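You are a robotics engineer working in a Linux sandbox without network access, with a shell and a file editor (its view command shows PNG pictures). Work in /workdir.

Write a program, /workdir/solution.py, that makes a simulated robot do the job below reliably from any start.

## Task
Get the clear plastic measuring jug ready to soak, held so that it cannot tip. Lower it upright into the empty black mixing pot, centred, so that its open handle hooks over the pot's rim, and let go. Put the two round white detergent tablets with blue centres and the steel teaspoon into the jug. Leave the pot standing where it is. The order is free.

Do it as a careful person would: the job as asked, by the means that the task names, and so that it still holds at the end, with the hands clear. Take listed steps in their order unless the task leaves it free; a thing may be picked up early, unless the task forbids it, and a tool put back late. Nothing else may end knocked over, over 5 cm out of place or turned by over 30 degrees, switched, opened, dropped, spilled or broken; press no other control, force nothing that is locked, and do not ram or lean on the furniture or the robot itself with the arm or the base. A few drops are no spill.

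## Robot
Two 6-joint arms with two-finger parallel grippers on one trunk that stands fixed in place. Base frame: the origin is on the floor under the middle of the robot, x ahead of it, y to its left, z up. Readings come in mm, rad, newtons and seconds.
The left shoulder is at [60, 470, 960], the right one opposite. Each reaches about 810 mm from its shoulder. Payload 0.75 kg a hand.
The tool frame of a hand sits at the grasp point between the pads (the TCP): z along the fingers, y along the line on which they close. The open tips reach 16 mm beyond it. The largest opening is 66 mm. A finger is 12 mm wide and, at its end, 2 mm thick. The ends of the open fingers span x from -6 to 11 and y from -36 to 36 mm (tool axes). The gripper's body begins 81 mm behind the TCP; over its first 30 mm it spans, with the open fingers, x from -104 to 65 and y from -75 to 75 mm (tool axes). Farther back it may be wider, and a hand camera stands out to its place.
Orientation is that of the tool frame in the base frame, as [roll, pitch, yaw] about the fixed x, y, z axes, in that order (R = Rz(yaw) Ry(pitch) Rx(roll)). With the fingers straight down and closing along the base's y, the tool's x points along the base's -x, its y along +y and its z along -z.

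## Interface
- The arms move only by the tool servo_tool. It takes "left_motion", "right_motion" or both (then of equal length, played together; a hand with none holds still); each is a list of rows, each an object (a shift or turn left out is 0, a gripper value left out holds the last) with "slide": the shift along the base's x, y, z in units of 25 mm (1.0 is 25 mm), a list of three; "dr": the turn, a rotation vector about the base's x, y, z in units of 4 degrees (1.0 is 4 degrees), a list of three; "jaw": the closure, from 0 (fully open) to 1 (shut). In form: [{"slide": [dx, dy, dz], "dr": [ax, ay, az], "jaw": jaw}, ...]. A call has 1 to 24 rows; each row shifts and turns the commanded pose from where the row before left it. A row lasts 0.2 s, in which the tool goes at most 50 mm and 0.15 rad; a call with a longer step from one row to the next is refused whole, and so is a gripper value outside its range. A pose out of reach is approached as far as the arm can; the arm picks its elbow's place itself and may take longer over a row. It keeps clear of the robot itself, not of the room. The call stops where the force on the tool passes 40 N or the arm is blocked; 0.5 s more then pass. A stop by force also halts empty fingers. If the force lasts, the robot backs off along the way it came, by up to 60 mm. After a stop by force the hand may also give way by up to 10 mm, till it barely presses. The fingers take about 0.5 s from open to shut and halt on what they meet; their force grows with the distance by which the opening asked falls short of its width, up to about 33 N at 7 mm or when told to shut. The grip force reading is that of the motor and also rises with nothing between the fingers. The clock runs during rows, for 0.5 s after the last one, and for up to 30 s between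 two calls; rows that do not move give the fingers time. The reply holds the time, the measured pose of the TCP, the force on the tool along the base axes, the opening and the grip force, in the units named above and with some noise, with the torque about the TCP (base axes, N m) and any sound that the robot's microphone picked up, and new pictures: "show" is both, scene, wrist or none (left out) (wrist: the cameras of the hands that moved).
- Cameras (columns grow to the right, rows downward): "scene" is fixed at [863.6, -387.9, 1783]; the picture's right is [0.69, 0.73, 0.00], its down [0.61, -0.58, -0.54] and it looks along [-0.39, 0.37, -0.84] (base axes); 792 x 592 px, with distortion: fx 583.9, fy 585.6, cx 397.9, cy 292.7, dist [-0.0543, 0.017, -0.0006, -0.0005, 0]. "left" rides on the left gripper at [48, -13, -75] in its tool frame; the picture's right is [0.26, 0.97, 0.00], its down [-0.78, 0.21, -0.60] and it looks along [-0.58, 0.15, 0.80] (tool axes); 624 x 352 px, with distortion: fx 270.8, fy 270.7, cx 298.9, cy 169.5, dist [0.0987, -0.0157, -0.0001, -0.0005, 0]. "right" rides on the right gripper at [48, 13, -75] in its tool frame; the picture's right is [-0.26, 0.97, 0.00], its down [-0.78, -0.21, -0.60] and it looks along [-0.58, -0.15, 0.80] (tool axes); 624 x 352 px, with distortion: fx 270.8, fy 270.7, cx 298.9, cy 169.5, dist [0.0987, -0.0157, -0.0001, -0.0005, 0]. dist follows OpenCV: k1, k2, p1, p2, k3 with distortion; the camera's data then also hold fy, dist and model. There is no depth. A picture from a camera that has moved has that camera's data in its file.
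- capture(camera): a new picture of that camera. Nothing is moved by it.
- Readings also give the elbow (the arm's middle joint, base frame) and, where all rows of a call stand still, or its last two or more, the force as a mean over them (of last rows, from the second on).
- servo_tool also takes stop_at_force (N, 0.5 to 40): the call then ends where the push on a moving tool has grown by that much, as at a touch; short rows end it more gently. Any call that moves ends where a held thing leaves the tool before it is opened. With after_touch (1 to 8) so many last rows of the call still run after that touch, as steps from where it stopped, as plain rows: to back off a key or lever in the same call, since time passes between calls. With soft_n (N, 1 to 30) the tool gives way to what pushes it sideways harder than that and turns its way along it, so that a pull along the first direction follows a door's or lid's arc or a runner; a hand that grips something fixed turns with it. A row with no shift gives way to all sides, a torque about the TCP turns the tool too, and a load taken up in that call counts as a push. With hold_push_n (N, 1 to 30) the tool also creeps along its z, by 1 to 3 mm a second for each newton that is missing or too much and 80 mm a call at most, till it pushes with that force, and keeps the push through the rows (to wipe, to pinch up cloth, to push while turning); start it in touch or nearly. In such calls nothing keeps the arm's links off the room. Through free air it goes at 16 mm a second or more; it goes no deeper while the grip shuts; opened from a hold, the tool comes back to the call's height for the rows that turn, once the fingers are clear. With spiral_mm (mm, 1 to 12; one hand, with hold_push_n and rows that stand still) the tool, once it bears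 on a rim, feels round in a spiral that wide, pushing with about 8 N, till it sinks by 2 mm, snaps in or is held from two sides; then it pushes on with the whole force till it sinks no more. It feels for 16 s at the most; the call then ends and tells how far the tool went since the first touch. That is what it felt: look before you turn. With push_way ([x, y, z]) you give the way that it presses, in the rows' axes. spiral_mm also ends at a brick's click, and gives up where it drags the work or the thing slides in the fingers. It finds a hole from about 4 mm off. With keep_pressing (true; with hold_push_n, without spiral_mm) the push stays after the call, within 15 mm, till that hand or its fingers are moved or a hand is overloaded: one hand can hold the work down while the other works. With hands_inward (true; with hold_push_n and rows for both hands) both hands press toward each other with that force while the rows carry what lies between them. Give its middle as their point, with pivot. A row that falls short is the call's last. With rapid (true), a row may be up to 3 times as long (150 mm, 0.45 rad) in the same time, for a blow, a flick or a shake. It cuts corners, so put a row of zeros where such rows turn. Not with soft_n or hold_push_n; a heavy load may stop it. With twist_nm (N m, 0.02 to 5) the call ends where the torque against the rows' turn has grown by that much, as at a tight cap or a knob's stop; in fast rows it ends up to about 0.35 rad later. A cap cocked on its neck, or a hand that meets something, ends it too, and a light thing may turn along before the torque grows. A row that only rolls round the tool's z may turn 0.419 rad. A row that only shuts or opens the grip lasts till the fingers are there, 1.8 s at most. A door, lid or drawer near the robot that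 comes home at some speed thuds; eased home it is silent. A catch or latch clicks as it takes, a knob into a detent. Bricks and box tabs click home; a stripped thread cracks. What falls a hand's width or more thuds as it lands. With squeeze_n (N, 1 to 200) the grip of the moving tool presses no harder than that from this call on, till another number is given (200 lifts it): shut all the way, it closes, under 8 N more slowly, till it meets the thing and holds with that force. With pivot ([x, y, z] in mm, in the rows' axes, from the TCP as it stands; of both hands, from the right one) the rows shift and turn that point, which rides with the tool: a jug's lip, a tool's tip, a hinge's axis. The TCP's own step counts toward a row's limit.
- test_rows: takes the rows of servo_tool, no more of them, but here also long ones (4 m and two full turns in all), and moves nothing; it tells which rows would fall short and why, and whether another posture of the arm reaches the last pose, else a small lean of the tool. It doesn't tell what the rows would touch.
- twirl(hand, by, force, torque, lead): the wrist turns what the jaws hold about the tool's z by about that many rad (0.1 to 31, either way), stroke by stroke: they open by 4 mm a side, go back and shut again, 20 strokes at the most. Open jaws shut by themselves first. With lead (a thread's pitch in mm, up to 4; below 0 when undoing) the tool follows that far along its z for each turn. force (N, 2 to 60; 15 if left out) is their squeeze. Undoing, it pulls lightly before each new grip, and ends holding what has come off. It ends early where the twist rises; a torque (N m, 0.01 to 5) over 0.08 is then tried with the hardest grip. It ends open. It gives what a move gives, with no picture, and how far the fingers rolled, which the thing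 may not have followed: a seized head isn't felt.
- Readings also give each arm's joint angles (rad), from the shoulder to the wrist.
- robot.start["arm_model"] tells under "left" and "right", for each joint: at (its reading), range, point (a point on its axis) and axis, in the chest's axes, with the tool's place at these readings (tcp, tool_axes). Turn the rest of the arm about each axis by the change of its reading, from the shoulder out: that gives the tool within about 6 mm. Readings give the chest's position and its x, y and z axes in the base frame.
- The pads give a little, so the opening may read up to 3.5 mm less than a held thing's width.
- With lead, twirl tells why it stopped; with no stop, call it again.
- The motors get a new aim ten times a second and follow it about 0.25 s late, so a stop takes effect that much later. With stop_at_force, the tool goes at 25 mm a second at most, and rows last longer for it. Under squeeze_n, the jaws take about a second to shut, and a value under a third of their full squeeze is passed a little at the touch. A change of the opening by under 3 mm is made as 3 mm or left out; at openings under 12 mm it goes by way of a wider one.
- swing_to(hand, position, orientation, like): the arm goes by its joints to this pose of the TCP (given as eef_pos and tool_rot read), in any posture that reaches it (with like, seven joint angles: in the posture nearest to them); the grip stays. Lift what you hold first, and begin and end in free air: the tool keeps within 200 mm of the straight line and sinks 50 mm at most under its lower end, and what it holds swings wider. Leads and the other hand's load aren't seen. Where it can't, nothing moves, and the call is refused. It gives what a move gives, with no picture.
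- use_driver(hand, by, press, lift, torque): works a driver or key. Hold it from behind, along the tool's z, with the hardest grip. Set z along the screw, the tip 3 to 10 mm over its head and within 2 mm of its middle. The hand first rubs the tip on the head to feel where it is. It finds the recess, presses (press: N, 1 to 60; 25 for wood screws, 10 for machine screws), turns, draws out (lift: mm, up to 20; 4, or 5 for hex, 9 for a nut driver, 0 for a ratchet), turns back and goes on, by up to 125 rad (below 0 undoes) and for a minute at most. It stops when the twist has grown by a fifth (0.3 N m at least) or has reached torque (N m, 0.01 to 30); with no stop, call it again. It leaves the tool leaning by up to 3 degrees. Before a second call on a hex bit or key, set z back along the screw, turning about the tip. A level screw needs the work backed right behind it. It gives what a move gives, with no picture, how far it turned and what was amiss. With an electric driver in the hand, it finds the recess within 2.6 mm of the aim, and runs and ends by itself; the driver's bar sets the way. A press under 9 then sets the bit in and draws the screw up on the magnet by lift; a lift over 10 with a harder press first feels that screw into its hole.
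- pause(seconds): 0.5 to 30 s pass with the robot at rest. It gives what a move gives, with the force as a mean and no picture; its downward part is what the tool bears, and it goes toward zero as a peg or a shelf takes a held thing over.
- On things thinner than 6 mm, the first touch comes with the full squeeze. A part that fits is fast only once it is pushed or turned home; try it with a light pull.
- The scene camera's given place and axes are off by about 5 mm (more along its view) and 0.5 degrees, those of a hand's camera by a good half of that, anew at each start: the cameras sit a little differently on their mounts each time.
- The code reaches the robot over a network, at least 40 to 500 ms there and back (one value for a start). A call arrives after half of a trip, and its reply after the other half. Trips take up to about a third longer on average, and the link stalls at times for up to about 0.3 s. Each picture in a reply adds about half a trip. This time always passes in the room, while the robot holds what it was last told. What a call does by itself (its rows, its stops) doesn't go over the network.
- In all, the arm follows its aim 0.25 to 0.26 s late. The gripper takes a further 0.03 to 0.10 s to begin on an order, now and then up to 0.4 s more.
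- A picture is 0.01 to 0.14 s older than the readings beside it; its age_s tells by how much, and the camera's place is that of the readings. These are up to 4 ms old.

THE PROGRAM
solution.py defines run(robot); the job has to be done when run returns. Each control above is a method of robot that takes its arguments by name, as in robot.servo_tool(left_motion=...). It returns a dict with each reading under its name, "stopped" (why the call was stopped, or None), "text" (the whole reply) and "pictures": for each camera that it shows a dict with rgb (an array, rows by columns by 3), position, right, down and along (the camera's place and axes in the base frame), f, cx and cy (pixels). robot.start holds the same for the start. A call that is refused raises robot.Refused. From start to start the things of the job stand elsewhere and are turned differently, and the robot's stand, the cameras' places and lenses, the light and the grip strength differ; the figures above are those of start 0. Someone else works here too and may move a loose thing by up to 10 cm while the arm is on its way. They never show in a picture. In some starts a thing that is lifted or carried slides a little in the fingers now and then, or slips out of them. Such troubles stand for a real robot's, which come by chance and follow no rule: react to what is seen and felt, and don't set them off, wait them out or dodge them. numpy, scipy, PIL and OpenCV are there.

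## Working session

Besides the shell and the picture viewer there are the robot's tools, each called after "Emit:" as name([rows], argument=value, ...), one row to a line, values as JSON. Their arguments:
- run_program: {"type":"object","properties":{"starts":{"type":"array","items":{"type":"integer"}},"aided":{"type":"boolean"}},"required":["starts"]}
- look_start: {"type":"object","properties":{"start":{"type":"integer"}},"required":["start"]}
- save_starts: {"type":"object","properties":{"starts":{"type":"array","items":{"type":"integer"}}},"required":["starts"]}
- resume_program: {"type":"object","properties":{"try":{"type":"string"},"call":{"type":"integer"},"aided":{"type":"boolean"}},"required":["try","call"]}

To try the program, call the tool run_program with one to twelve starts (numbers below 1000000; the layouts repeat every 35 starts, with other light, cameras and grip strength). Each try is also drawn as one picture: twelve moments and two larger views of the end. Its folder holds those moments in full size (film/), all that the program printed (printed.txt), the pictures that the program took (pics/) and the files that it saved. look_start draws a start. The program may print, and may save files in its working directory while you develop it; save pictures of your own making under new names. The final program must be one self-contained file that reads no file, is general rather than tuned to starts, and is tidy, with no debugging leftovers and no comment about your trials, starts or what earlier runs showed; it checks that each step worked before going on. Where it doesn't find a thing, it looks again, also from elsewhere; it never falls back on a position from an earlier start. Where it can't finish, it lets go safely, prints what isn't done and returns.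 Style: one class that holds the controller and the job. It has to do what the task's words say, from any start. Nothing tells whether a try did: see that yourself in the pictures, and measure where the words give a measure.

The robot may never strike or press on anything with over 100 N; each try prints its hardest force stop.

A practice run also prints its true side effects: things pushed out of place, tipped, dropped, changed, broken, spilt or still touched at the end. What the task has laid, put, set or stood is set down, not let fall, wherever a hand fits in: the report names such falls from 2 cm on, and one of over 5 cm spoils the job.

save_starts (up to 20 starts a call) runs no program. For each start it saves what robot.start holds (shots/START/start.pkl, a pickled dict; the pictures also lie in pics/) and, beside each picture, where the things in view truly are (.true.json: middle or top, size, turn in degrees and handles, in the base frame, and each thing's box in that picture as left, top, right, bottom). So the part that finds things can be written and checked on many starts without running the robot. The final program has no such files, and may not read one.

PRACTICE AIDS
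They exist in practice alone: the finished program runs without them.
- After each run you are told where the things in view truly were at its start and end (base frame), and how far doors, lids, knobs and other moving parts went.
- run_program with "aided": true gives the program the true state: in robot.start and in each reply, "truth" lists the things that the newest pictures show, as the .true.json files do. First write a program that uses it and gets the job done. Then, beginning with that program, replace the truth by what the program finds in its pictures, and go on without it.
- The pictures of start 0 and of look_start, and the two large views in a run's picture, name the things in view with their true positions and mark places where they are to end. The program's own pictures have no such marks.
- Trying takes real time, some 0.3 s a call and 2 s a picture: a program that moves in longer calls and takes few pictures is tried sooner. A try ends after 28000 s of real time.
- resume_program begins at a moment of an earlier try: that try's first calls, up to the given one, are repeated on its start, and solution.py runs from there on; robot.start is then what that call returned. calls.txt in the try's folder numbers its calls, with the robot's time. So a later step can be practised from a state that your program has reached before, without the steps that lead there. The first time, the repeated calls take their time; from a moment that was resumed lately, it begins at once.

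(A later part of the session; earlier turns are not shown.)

```bash
cd /workdir; tail -c +29001 src/e_job.py
```

```text
 there."""
        jug, pot = self.thing('jug'), self.thing('pot')
        may_turn = self.seat is None and offset[2] > POT_HEIGHT
        spins = np.arange(-150, 151, 10) * DEG if may_turn else np.zeros(1)
        ends = carried(jug, pot, offset, spins)
        turning = 6 * np.abs(spins)
        for thing in self.small_things():    # the handle must not bar the way to them
            turning += shortfall(norm(place(ends @ shift(95 * X) - thing.pose)[:, :2]), 135)
        grasps, costs = self.grasp_costs(arm, jug)
        poses, over = jug.pose @ grasps, ends[:, None] @ grasps
        # A jug that slips swings toward the pinched side, and on the near side the bench ends.
        costs += 40 * shortfall(unit(place(poses - jug.pose)[:, :2])[:, 0], 0.3)
        costs += 1.5 * (apply(grasps, TIP)[:, 2] - 120) + 120 * shortfall(-grasps[:, 2, 2], 0.8) ** 1.5
        effort = self.effort(arm, over, poses)
        costs = (costs + turning[:, None] + 4 * effort + 1000 * (effort > 4)
                 + strain(arm.shoulder, over, shift(-min(offset[2], POT_HEIGHT) * Z) @ over)
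                 + np.minimum(strain(arm.shoulder, shift(20 * Z) @ over), 200))
        for i, j in zip(*np.unravel_index(np.argsort(costs, None)[:150], costs.shape)):
            plan = SimpleNamespace(cost=costs[i, j], arm=arm, grasp=grasps[j], offset=offset,
                                   spin=spins[i])
            if plan.cost < 1000 and (self.seat is not None or self.can_carry(plan)):
                return plan
        return SimpleNamespace(cost=np.inf)

    def plan_carry(self):
        """The easiest plan to take the jug to the pot, or to where the other hand can take it on."""
        jug, pot = self.thing('jug'), self.thing('pot')
        if self.jug_side is None:
            self.jug_side = place(jug.pose - pot.pose) * [1, 1, 0]
        plans = [self.easiest_carry(arm, OVER_RIM * Z) for arm in self.arms]
        if self.seat is None and min(plan.cost for plan in plans) > RELAY:
            standing = jug.pose
            for arm, share in itertools.product(self.arms, (0.7, 0.8, 0.9, 1)):
                plans.append(self.easiest_carry(arm, share * self.jug_side + SKIM * Z))
                jug.pose = carried(jug, pot, share * self.jug_side, 0)
                plans[-1].cost += RELAY + self.easiest_carry(self.other(arm), OVER_RIM * Z).cost
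                jug.pose = standing
        return feasible(min(plans, key=lambda plan: plan.cost))

    def post_watcher(self, watcher, pot, carrier_poses):
        """Sets the free hand where its camera sees the pot from the side, out of the way."""
        target, carrier = place(pot.pose) + 165 * Z, self.other(watcher)
        poses, sights, costs = self.viewpoints(watcher, target, 310, Z)
        points = apply(poses, self.body(watcher)[::3])
        lines = target - sights[:, None] * np.linspace(60, 310, 6)[:, None]
        for T in carrier_poses:
            costs += shortfall(self.arm_gap(carrier, T, points).min(-1), 70) ** 2 / 20
            costs += shortfall(self.arm_gap(carrier, T, lines).min(-1), 40) / 2
        to_scene = unit(self.scene_eye - target)
        scene_line = target + to_scene * np.linspace(0, 400, 9)[:, None]
        costs += [shortfall(self.arm_gap(watcher, T, scene_line).min(), 90) / 2 for T in poses]
        costs += (100 * np.abs(sights[:, 2] + 0.6) + 30 * (unit(sights[:, :2]) @ unit(to_scene[:2])) ** 2
                  + 8 * self.effort(watcher, poses, watcher.home)
                  + 40 * np.abs(apply(poses, watcher.camera[:3, 0]) - place(poses))[:, 2])
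        self.set_fingers(watcher, 66)
        self.travel(watcher, poses[costs.argmin()])

    def jug_from_pot(self, cameras, expected, off):
        """The jug's pose in the pot's frame. A camera's error drops out, as it sees both."""
        views = []
        for camera in cameras:
            view = self.look(camera.arm)
            pot = self.refind(view, self.thing('pot'), camera.pot, camera.off,
                              0.003 + 0.003 * camera.off * bool(camera.arm))
            if pot is not None:
                camera.pot, camera.off, to_pot = pot, 4, inverse(pot)
                view.eye, view.axes = apply(to_pot, view.eye), to_pot[:3, :3] @ view.axes
                views.append(view)
        if not views:
            raise RuntimeError('the pot is not where it was')
        near, wide = (track(views, jug_outside(place(expected)[2]), expected,
                            [s, s, s, 0.005 * s, 0.005 * s, 0.06]) for s in (off, 16))
        pose, quality = near if near[1] > wide[1] - 0.02 - 0.06 * (off < 10) else wide
        if quality < FAINT['jug'] - 0.03:
            raise RuntimeError('the jug is not seen over the pot')
        return pose

    def sight_jug(self, arm, cameras, off):
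        """Sees the held jug against the pot, and notes both as this arm has to reckon them."""
        self.check_grip(arm)
        pot, held = self.thing('pot'), self.tool(arm) @ arm.grip
        seen = self.jug_from_pot(cameras, inverse(pot.pose) @ held, off)
        self.realign(pot, shift(place(held - seen)))
        arm.grip = inverse(self.tool(arm)) @ pot.pose @ seen
        return seen

    def easiest_turn(self, arm, in_pot):
        """The tool pose for this pose of the jug, turned about the pot if that is hard to reach."""
        spins = np.arange(-24, 25, 4) * DEG
        poses = self.thing('pot').pose @ turn(Z, spins) @ in_pot @ inverse(arm.grip)
        return poses[np.argmin(strain(arm.shoulder, poses) + 150 * np.abs(spins)
                               + 8 * norm(place(pulled_in(arm.shoulder, poses) - poses)))]

    def lower_jug(self, arm, cameras, stages):
        """Centres the jug at each of these heights in turn, then lowers it until the pot bears it."""
        for step in range(14):
            seen = self.sight_jug(arm, cameras, 4 if step else 15)
            centred = turn(Z, heading(seen[:3, 0])) @ shift(OFF_CENTRE * X)
            if norm(place(centred - seen)[:2]) < 4.5 and lean(seen) < 2.5 * DEG:
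                stages = stages[1:]
            height = stages[0] if stages else SEAT[1] + 4
            goal = self.easiest_turn(arm, shift(height * Z) @ centred)
            self.glide(arm, goal, 7, 2)
            if not stages:
                return self.feel_down(arm, goal, -3, SEAT[0] - SEAT[1] - 2, 2.5)
        raise RuntimeError('the jug could not be centred')

    def seat_jug(self):
        """Takes the jug by its rim and stands it in the pot, or sets it straight there."""
        jug, pot = self.thing('jug'), self.thing('pot')
        plan = self.plan_carry()
        self.size_up(plan.arm, jug, plan.grasp)
        plan = feasible(self.easiest_carry(plan.arm, plan.offset))
        arm, grasp = plan.arm, plan.grasp
        self.close_in(arm, jug, grasp, 75, 30 + (JUG_HEIGHT - 13 - apply(grasp, TIP)[2]))
        self.approach(arm, jug.pose @ grasp, 6, 2)
        self.grip(arm, jug, inverse(jug.pose) @ self.tool(arm))
        stages = [72, SEAT[1] + 11]
        if self.seat is None:
            low, high = self.jug_route(plan, arm.grip)
            arm.taken_at = shift(-SKIM * Z) @ low[-1]
            self.go_through(arm, np.r_[low, high], 16)
            if plan.offset[2] < POT_HEIGHT:  # it is set down for the other hand to take it on
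                arm.taken_at = shift(-SKIM * Z) @ high[-1]
                return self.make_safe()
            stages = [POT_HEIGHT + 20, POT_HEIGHT + 9, 108] + stages
        else:
            self.rise(arm, 20)
        self.lowerings, self.left_at = self.lowerings + 1, None
        jug.pose = self.tool(arm) @ arm.grip
        over = carried(jug, pot, OVER_RIM * Z, 0) @ inverse(arm.grip)
        self.post_watcher(self.other(arm), pot, [over, shift(-POT_HEIGHT * Z) @ over])
        cameras = [SimpleNamespace(arm=viewer, pot=self.pot_afar, off=15)
                   for viewer in (None, self.other(arm))]
        self.lower_jug(arm, cameras, stages)
        seen = self.sight_jug(arm, cameras, 4)
        if lean(seen) > 2 * DEG:             # the fingers weigh on the rim and rock the jug
            self.glide(arm, shift(55 * lean(seen) * Z) @ self.tool(arm), 5, 1.5)
        jug.pose = pot.pose @ seen
        self.let_go(arm)
        self.rise(arm, 50)
        self.left_at = self.jug_from_pot(cameras, seen, 4)

    def seated(self):
        """Whether the jug is home in the pot. It is set straight once or twice if it leans."""
        return (self.seat is not None and place(self.seat)[2] < SEAT[1] + 7
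                and lean(self.seat) < (4.5 + 1.5 * self.lowerings) * DEG)

    # ------------------------------------------------------------ the tablets and the spoon

    def plan_release(self, arm, name, grip, start):
        """Cost, entry pose and release pose that take a held thing as deep as the hand fits."""
        held, mouth = apply(grip, BODIES[name]), apply(self.thing('jug').pose, JUG_HEIGHT * Z)
        azimuth, tilt, roll = grid(range(-45, 46, 15), range(0, 86, 6), range(-160, 181, 20)).T * DEG
        R = attitude(heading(mouth - arm.shoulder) + azimuth, tilt, roll)
        R = shift(-apply(R, held.mean(0))) @ R
        R = R[(norm(apply(R, held)[..., :2]).max(-1) < 50)
              & (slack(arm.shoulder, shift(mouth - 15 * Z) @ R) > 0)]
        if not len(R):
            return cheapest([])
        poses = (shift(grid(*[range(-16, 17, 8)] * 2, [0]))[:, None] @ R).reshape(-1, 4, 4)
        hand = hand_points(48 if name == 'tablet' else 20)
        points = apply(poses, np.r_[held, hand]).astype(np.float32)
        height = (mouth_floor(points) - points[..., 2]).max(-1)
        lowest = points[:, :len(held), 2].min(-1) + height
        over_mouth = norm(points[:, :len(held), :2]).max(-1) < 42
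        release = shift(mouth + (height[:, None] - JUG_HEIGHT) * Z) @ poses
        entry = shift(shortfall(lowest, JUG_HEIGHT + 28)[:, None] * Z) @ release
        costs = (lowest + strain(arm.shoulder, release, entry)
                 + 1000 * ~(over_mouth | (lowest < JUG_HEIGHT - 45))
                 + 6 * self.effort(arm, release, start))
        return cheapest(zip(costs, entry, release))

    def plan_loading(self, arms, thing):
        """Cost, arm and grasp with which a thing goes into the jug most easily."""
        options = []
        for arm in arms:
            grasps, costs = self.grasp_costs(arm, thing)
            if thing.name == 'spoon':
                costs += 120 * grasps[:, 2, 1] ** 2 - 50 * np.abs(grasps[:, 0, 2])
                kinds = 2 * (grasps[:, 0, 2] > 0) + (grasps[:, 0, 0] > 0)
            else:
                costs += 40 * (1 + grasps[:, 2, 2]) + 60 * (apply(grasps, TIP)[:, 2] > 7)
                kinds = to_joints(arm.shoulder, thing.pose @ grasps)[:, 5] // 2
            for kind in set(kinds):
                best = np.where(kinds == kind, costs, np.inf).argmin()
                release = self.plan_release(arm, thing.name, inverse(grasps[best]),
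                                            thing.pose @ grasps[best])
                options.append((costs[best] + release[0], arm, grasps[best]))
        return cheapest(options)

    def plan_drag(self, arms, thing, drag):
        """Cost, arm and press with which a thing is dragged most easily."""
        options = []
        for arm in arms:
            options += [(cost, arm, press) for press, cost in zip(*self.grasp_costs(arm, thing, drag))]
        return cheapest(options)

    def draw_in(self, thing):
        """Drags the spoon, if it can, toward where the small things first lay."""
        way = (self.midst - place(thing.pose)) * [1, 1, 0]
        drag = unit(way) * min(norm(way), 55)
        cost, arm, press = self.plan_drag(self.arms, thing, drag)
        if cost > 1000 or norm(drag) < 25:
            return False
        self.park(self.other(arm))
        self.size_up(arm, thing, press)
        cost, _, press = self.plan_drag([arm], thing, drag)
        if cost > 1000:
            raise RuntimeError(f'the {arm.side} hand cannot reach the {thing.name}')
        self.close_in(arm, thing, press, 60, 34)
        self.set_fingers(arm, 0)
        self.glide(arm, shift(12 * Z) @ thing.pose @ press, 6, 2)
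        self.feel_down(arm, thing.pose @ press, 8, -10, 6)
        poses = shift(np.linspace(0, drag, 6) - 8 * Z) @ self.tool(arm)
        self.follow(arm, self.paced(arm, to_joints(arm.shoulder, poses), 5), learn=0)
        self.rise(arm, 40)
        return True

    def pick_up(self, arm, thing, grasp):
        self.size_up(arm, thing, grasp)
        cost, _, grasp = self.plan_loading([arm], thing)
        if cost > 1000:
            raise RuntimeError(f'the {arm.side} hand cannot take the {thing.name} to the jug')
        self.left_to_do[thing.name] = max(self.left_to_do[thing.name], 1)
        self.close_in(arm, thing, grasp, 60, 26)
        goal = thing.pose @ grasp
        if thing.name == 'spoon':
            self.glide(arm, goal @ shift(-10 * Z), 5, 2)
            self.feel_down(arm, goal, 5, -10, 6)
            if abs(grasp[2, 1]) > 0.1:       # the lower finger leaves the bench as the fingers close
                self.set_fingers(arm, 13)
                self.feel_down(arm, goal, 5, -10, 6)
        else:
            self.approach(arm, goal, 6, 2.5)
        self.grip(arm, thing, grasp)
        lifted = shift(8 * Z) @ self.tool(arm)
        self.go_through(arm, [lifted, lifted @ shift(-45 * Z)], 14)
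        self.check_grip(arm)

    def refind_stack(self, view, off, askew):
        """The pose in a view of the pot that holds the jug, from their rims, and its quality."""
        rims = np.r_[ring(78.4, POT_HEIGHT, 60), ring(71.2, POT_HEIGHT, 30),
                     loop(apply(self.seat, jug_rim()[:, :3]))]
        return track([view], rims, self.thing('pot').pose, [off, off, off, askew, askew, 0])

    def look_into_jug(self, arm):
        """Notes where this arm has to take things, and checks that the jug still sits as it did."""
        jug, pot = self.thing('jug'), self.thing('pot')
        view = self.go_and_look(arm, apply(jug.pose, JUG_HEIGHT * Z), 200, self.tool(arm),
                                [jug, pot], steep=300)
        arm.pot, quality = self.refind_stack(view, 12, 0.03)
        if quality < CLEAR['pot']:
            raise RuntimeError('the pot with the jug is not where it was')
        self.realign(pot, arm.pot)

    def look_at_load(self, arm):
        """Sees how the thing lies in the fingers. Gives the view, with the thing masked out."""
        view, thing = self.look(arm), arm.held
        if thing.name == 'spoon' and self.opening(arm) < 3.2:       # it has rolled onto its faces
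            roll = turn(X, np.arctan(arm.grip[1, 1] / (1e-9 - arm.grip[1, 2])))
            arm.grip = arm.grip @ shift(10 * Z) @ roll @ shift(-10 * Z)
        T, quality = track([view], thing.outline, self.tool(arm) @ arm.grip, [3, 3, 3, 0.1, 0.1, 0.1])
        if quality > FAINT[thing.name]:
            arm.grip = inverse(self.tool(arm)) @ T
        hide(view, apply(self.tool(arm) @ arm.grip, BODIES[thing.name]))
        return find_edges(view)

    def put_in_jug(self, arm):
        thing, jug, pot = arm.held, self.thing('jug'), self.thing('pot')
        self.look_at_load(arm)
        self.realign(pot, arm.pot)
        mouth = apply(jug.pose, JUG_HEIGHT * Z)
        cost, entry, release = self.plan_release(arm, thing.name, arm.grip, self.tool(arm))
        if cost > 1000:
            raise RuntimeError(f'the {thing.name} lies badly in the fingers')
        self.travel(arm, entry)
        self.check_grip(arm)
        T, quality = self.refind_stack(self.look_at_load(arm), 5, 0.015)
        if quality < CLEAR['pot']:
            afar = self.refind(self.look(), pot, self.pot_afar, 4, 0.003)
            if afar is None or norm(place(afar - self.pot_afar)) > 7:
                raise RuntimeError('the pot is not where it was')
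        if quality > 0.3:
            self.realign(pot, T)
        error = shift(apply(jug.pose, JUG_HEIGHT * Z) - mouth)
        self.glide(arm, error @ entry, 8, 3)
        self.glide(arm, error @ release, 8, 3)
        self.check_grip(arm)
        self.let_go(arm)
        self.things = [other for other in self.things if other is not thing]
        self.left_to_do[thing.name] -= 1
        if not self.left_to_do[thing.name]:
            self.fallen.discard(thing.name)
        self.rise(arm, shortfall(apply(release, TIP)[2], mouth[2] + 30))

    def load(self, thing, limit):
        """Puts a thing into the jug, unless the cost of that is over the limit."""
        cost, arm, grasp = self.plan_loading(self.arms, thing)
        if cost > limit:
            return False
        self.park(self.other(arm))
        if arm.pot is None:
            self.look_into_jug(arm)
        self.pick_up(arm, thing, grasp)
        self.put_in_jug(arm)
        self.look_into_jug(arm)
        return True

    def load_jug(self):
        """Deals with what is known to lie on the bench, the easy things first. False if it cannot."""
        def order(thing):
            return self.failures(thing, self.arms), thing.name == 'spoon', place(thing.pose)[0]

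        loose = sorted((thing for thing in self.small_things() if order(thing)[0] < 6), key=order)
        return (any([self.load(thing, AWKWARD) for thing in loose])
                or any(self.draw_in(thing) for thing in loose if thing.name == 'spoon')
                or any(self.load(thing, 1000) for thing in loose))

    # ------------------------------------------------------------ the whole job

    def next_steps(self):
        """Looks over the bench and does what can be done. Tells whether to go on or to end."""
        for _ in range(2):
            self.survey({})
            if self.thing('pot') and self.thing('jug'):
                break
        else:
            return 'end'
        if not self.seated():
            self.seat_jug()
            return 'go on'
        if self.load_jug():
            return 'go on'
        if any(self.count(name) < left for name, left in self.left_to_do.items()):
            self.survey(self.left_to_do)
            if self.seated() and self.load_jug():
                return 'go on'
        return 'end'

    def run(self):
        for _ in range(ROUNDS):
            outcome = self.attempt(self.next_steps)
            if outcome is None:
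                self.make_safe()
            elif outcome == 'end':
                break
        for arm in self.arms:
            self.attempt(self.park, arm)
        undone = [] if self.seated() else ['the jug is not seen standing upright in the pot']
        for name, left in self.left_to_do.items():
            if self.count(name):
                undone.append(f'{self.count(name)} {name}(s) still on the bench')
            if left > self.count(name):
                undone.append(f'{left - self.count(name)} {name}(s) not found, '
                              'and not seen to go into the jug')
        print('Not done: ' + '; '.join(undone) if undone else
              'Done: the jug stands in the pot, with both tablets and the teaspoon in it.')


def run(robot):
    SoakJob(robot).run()
```

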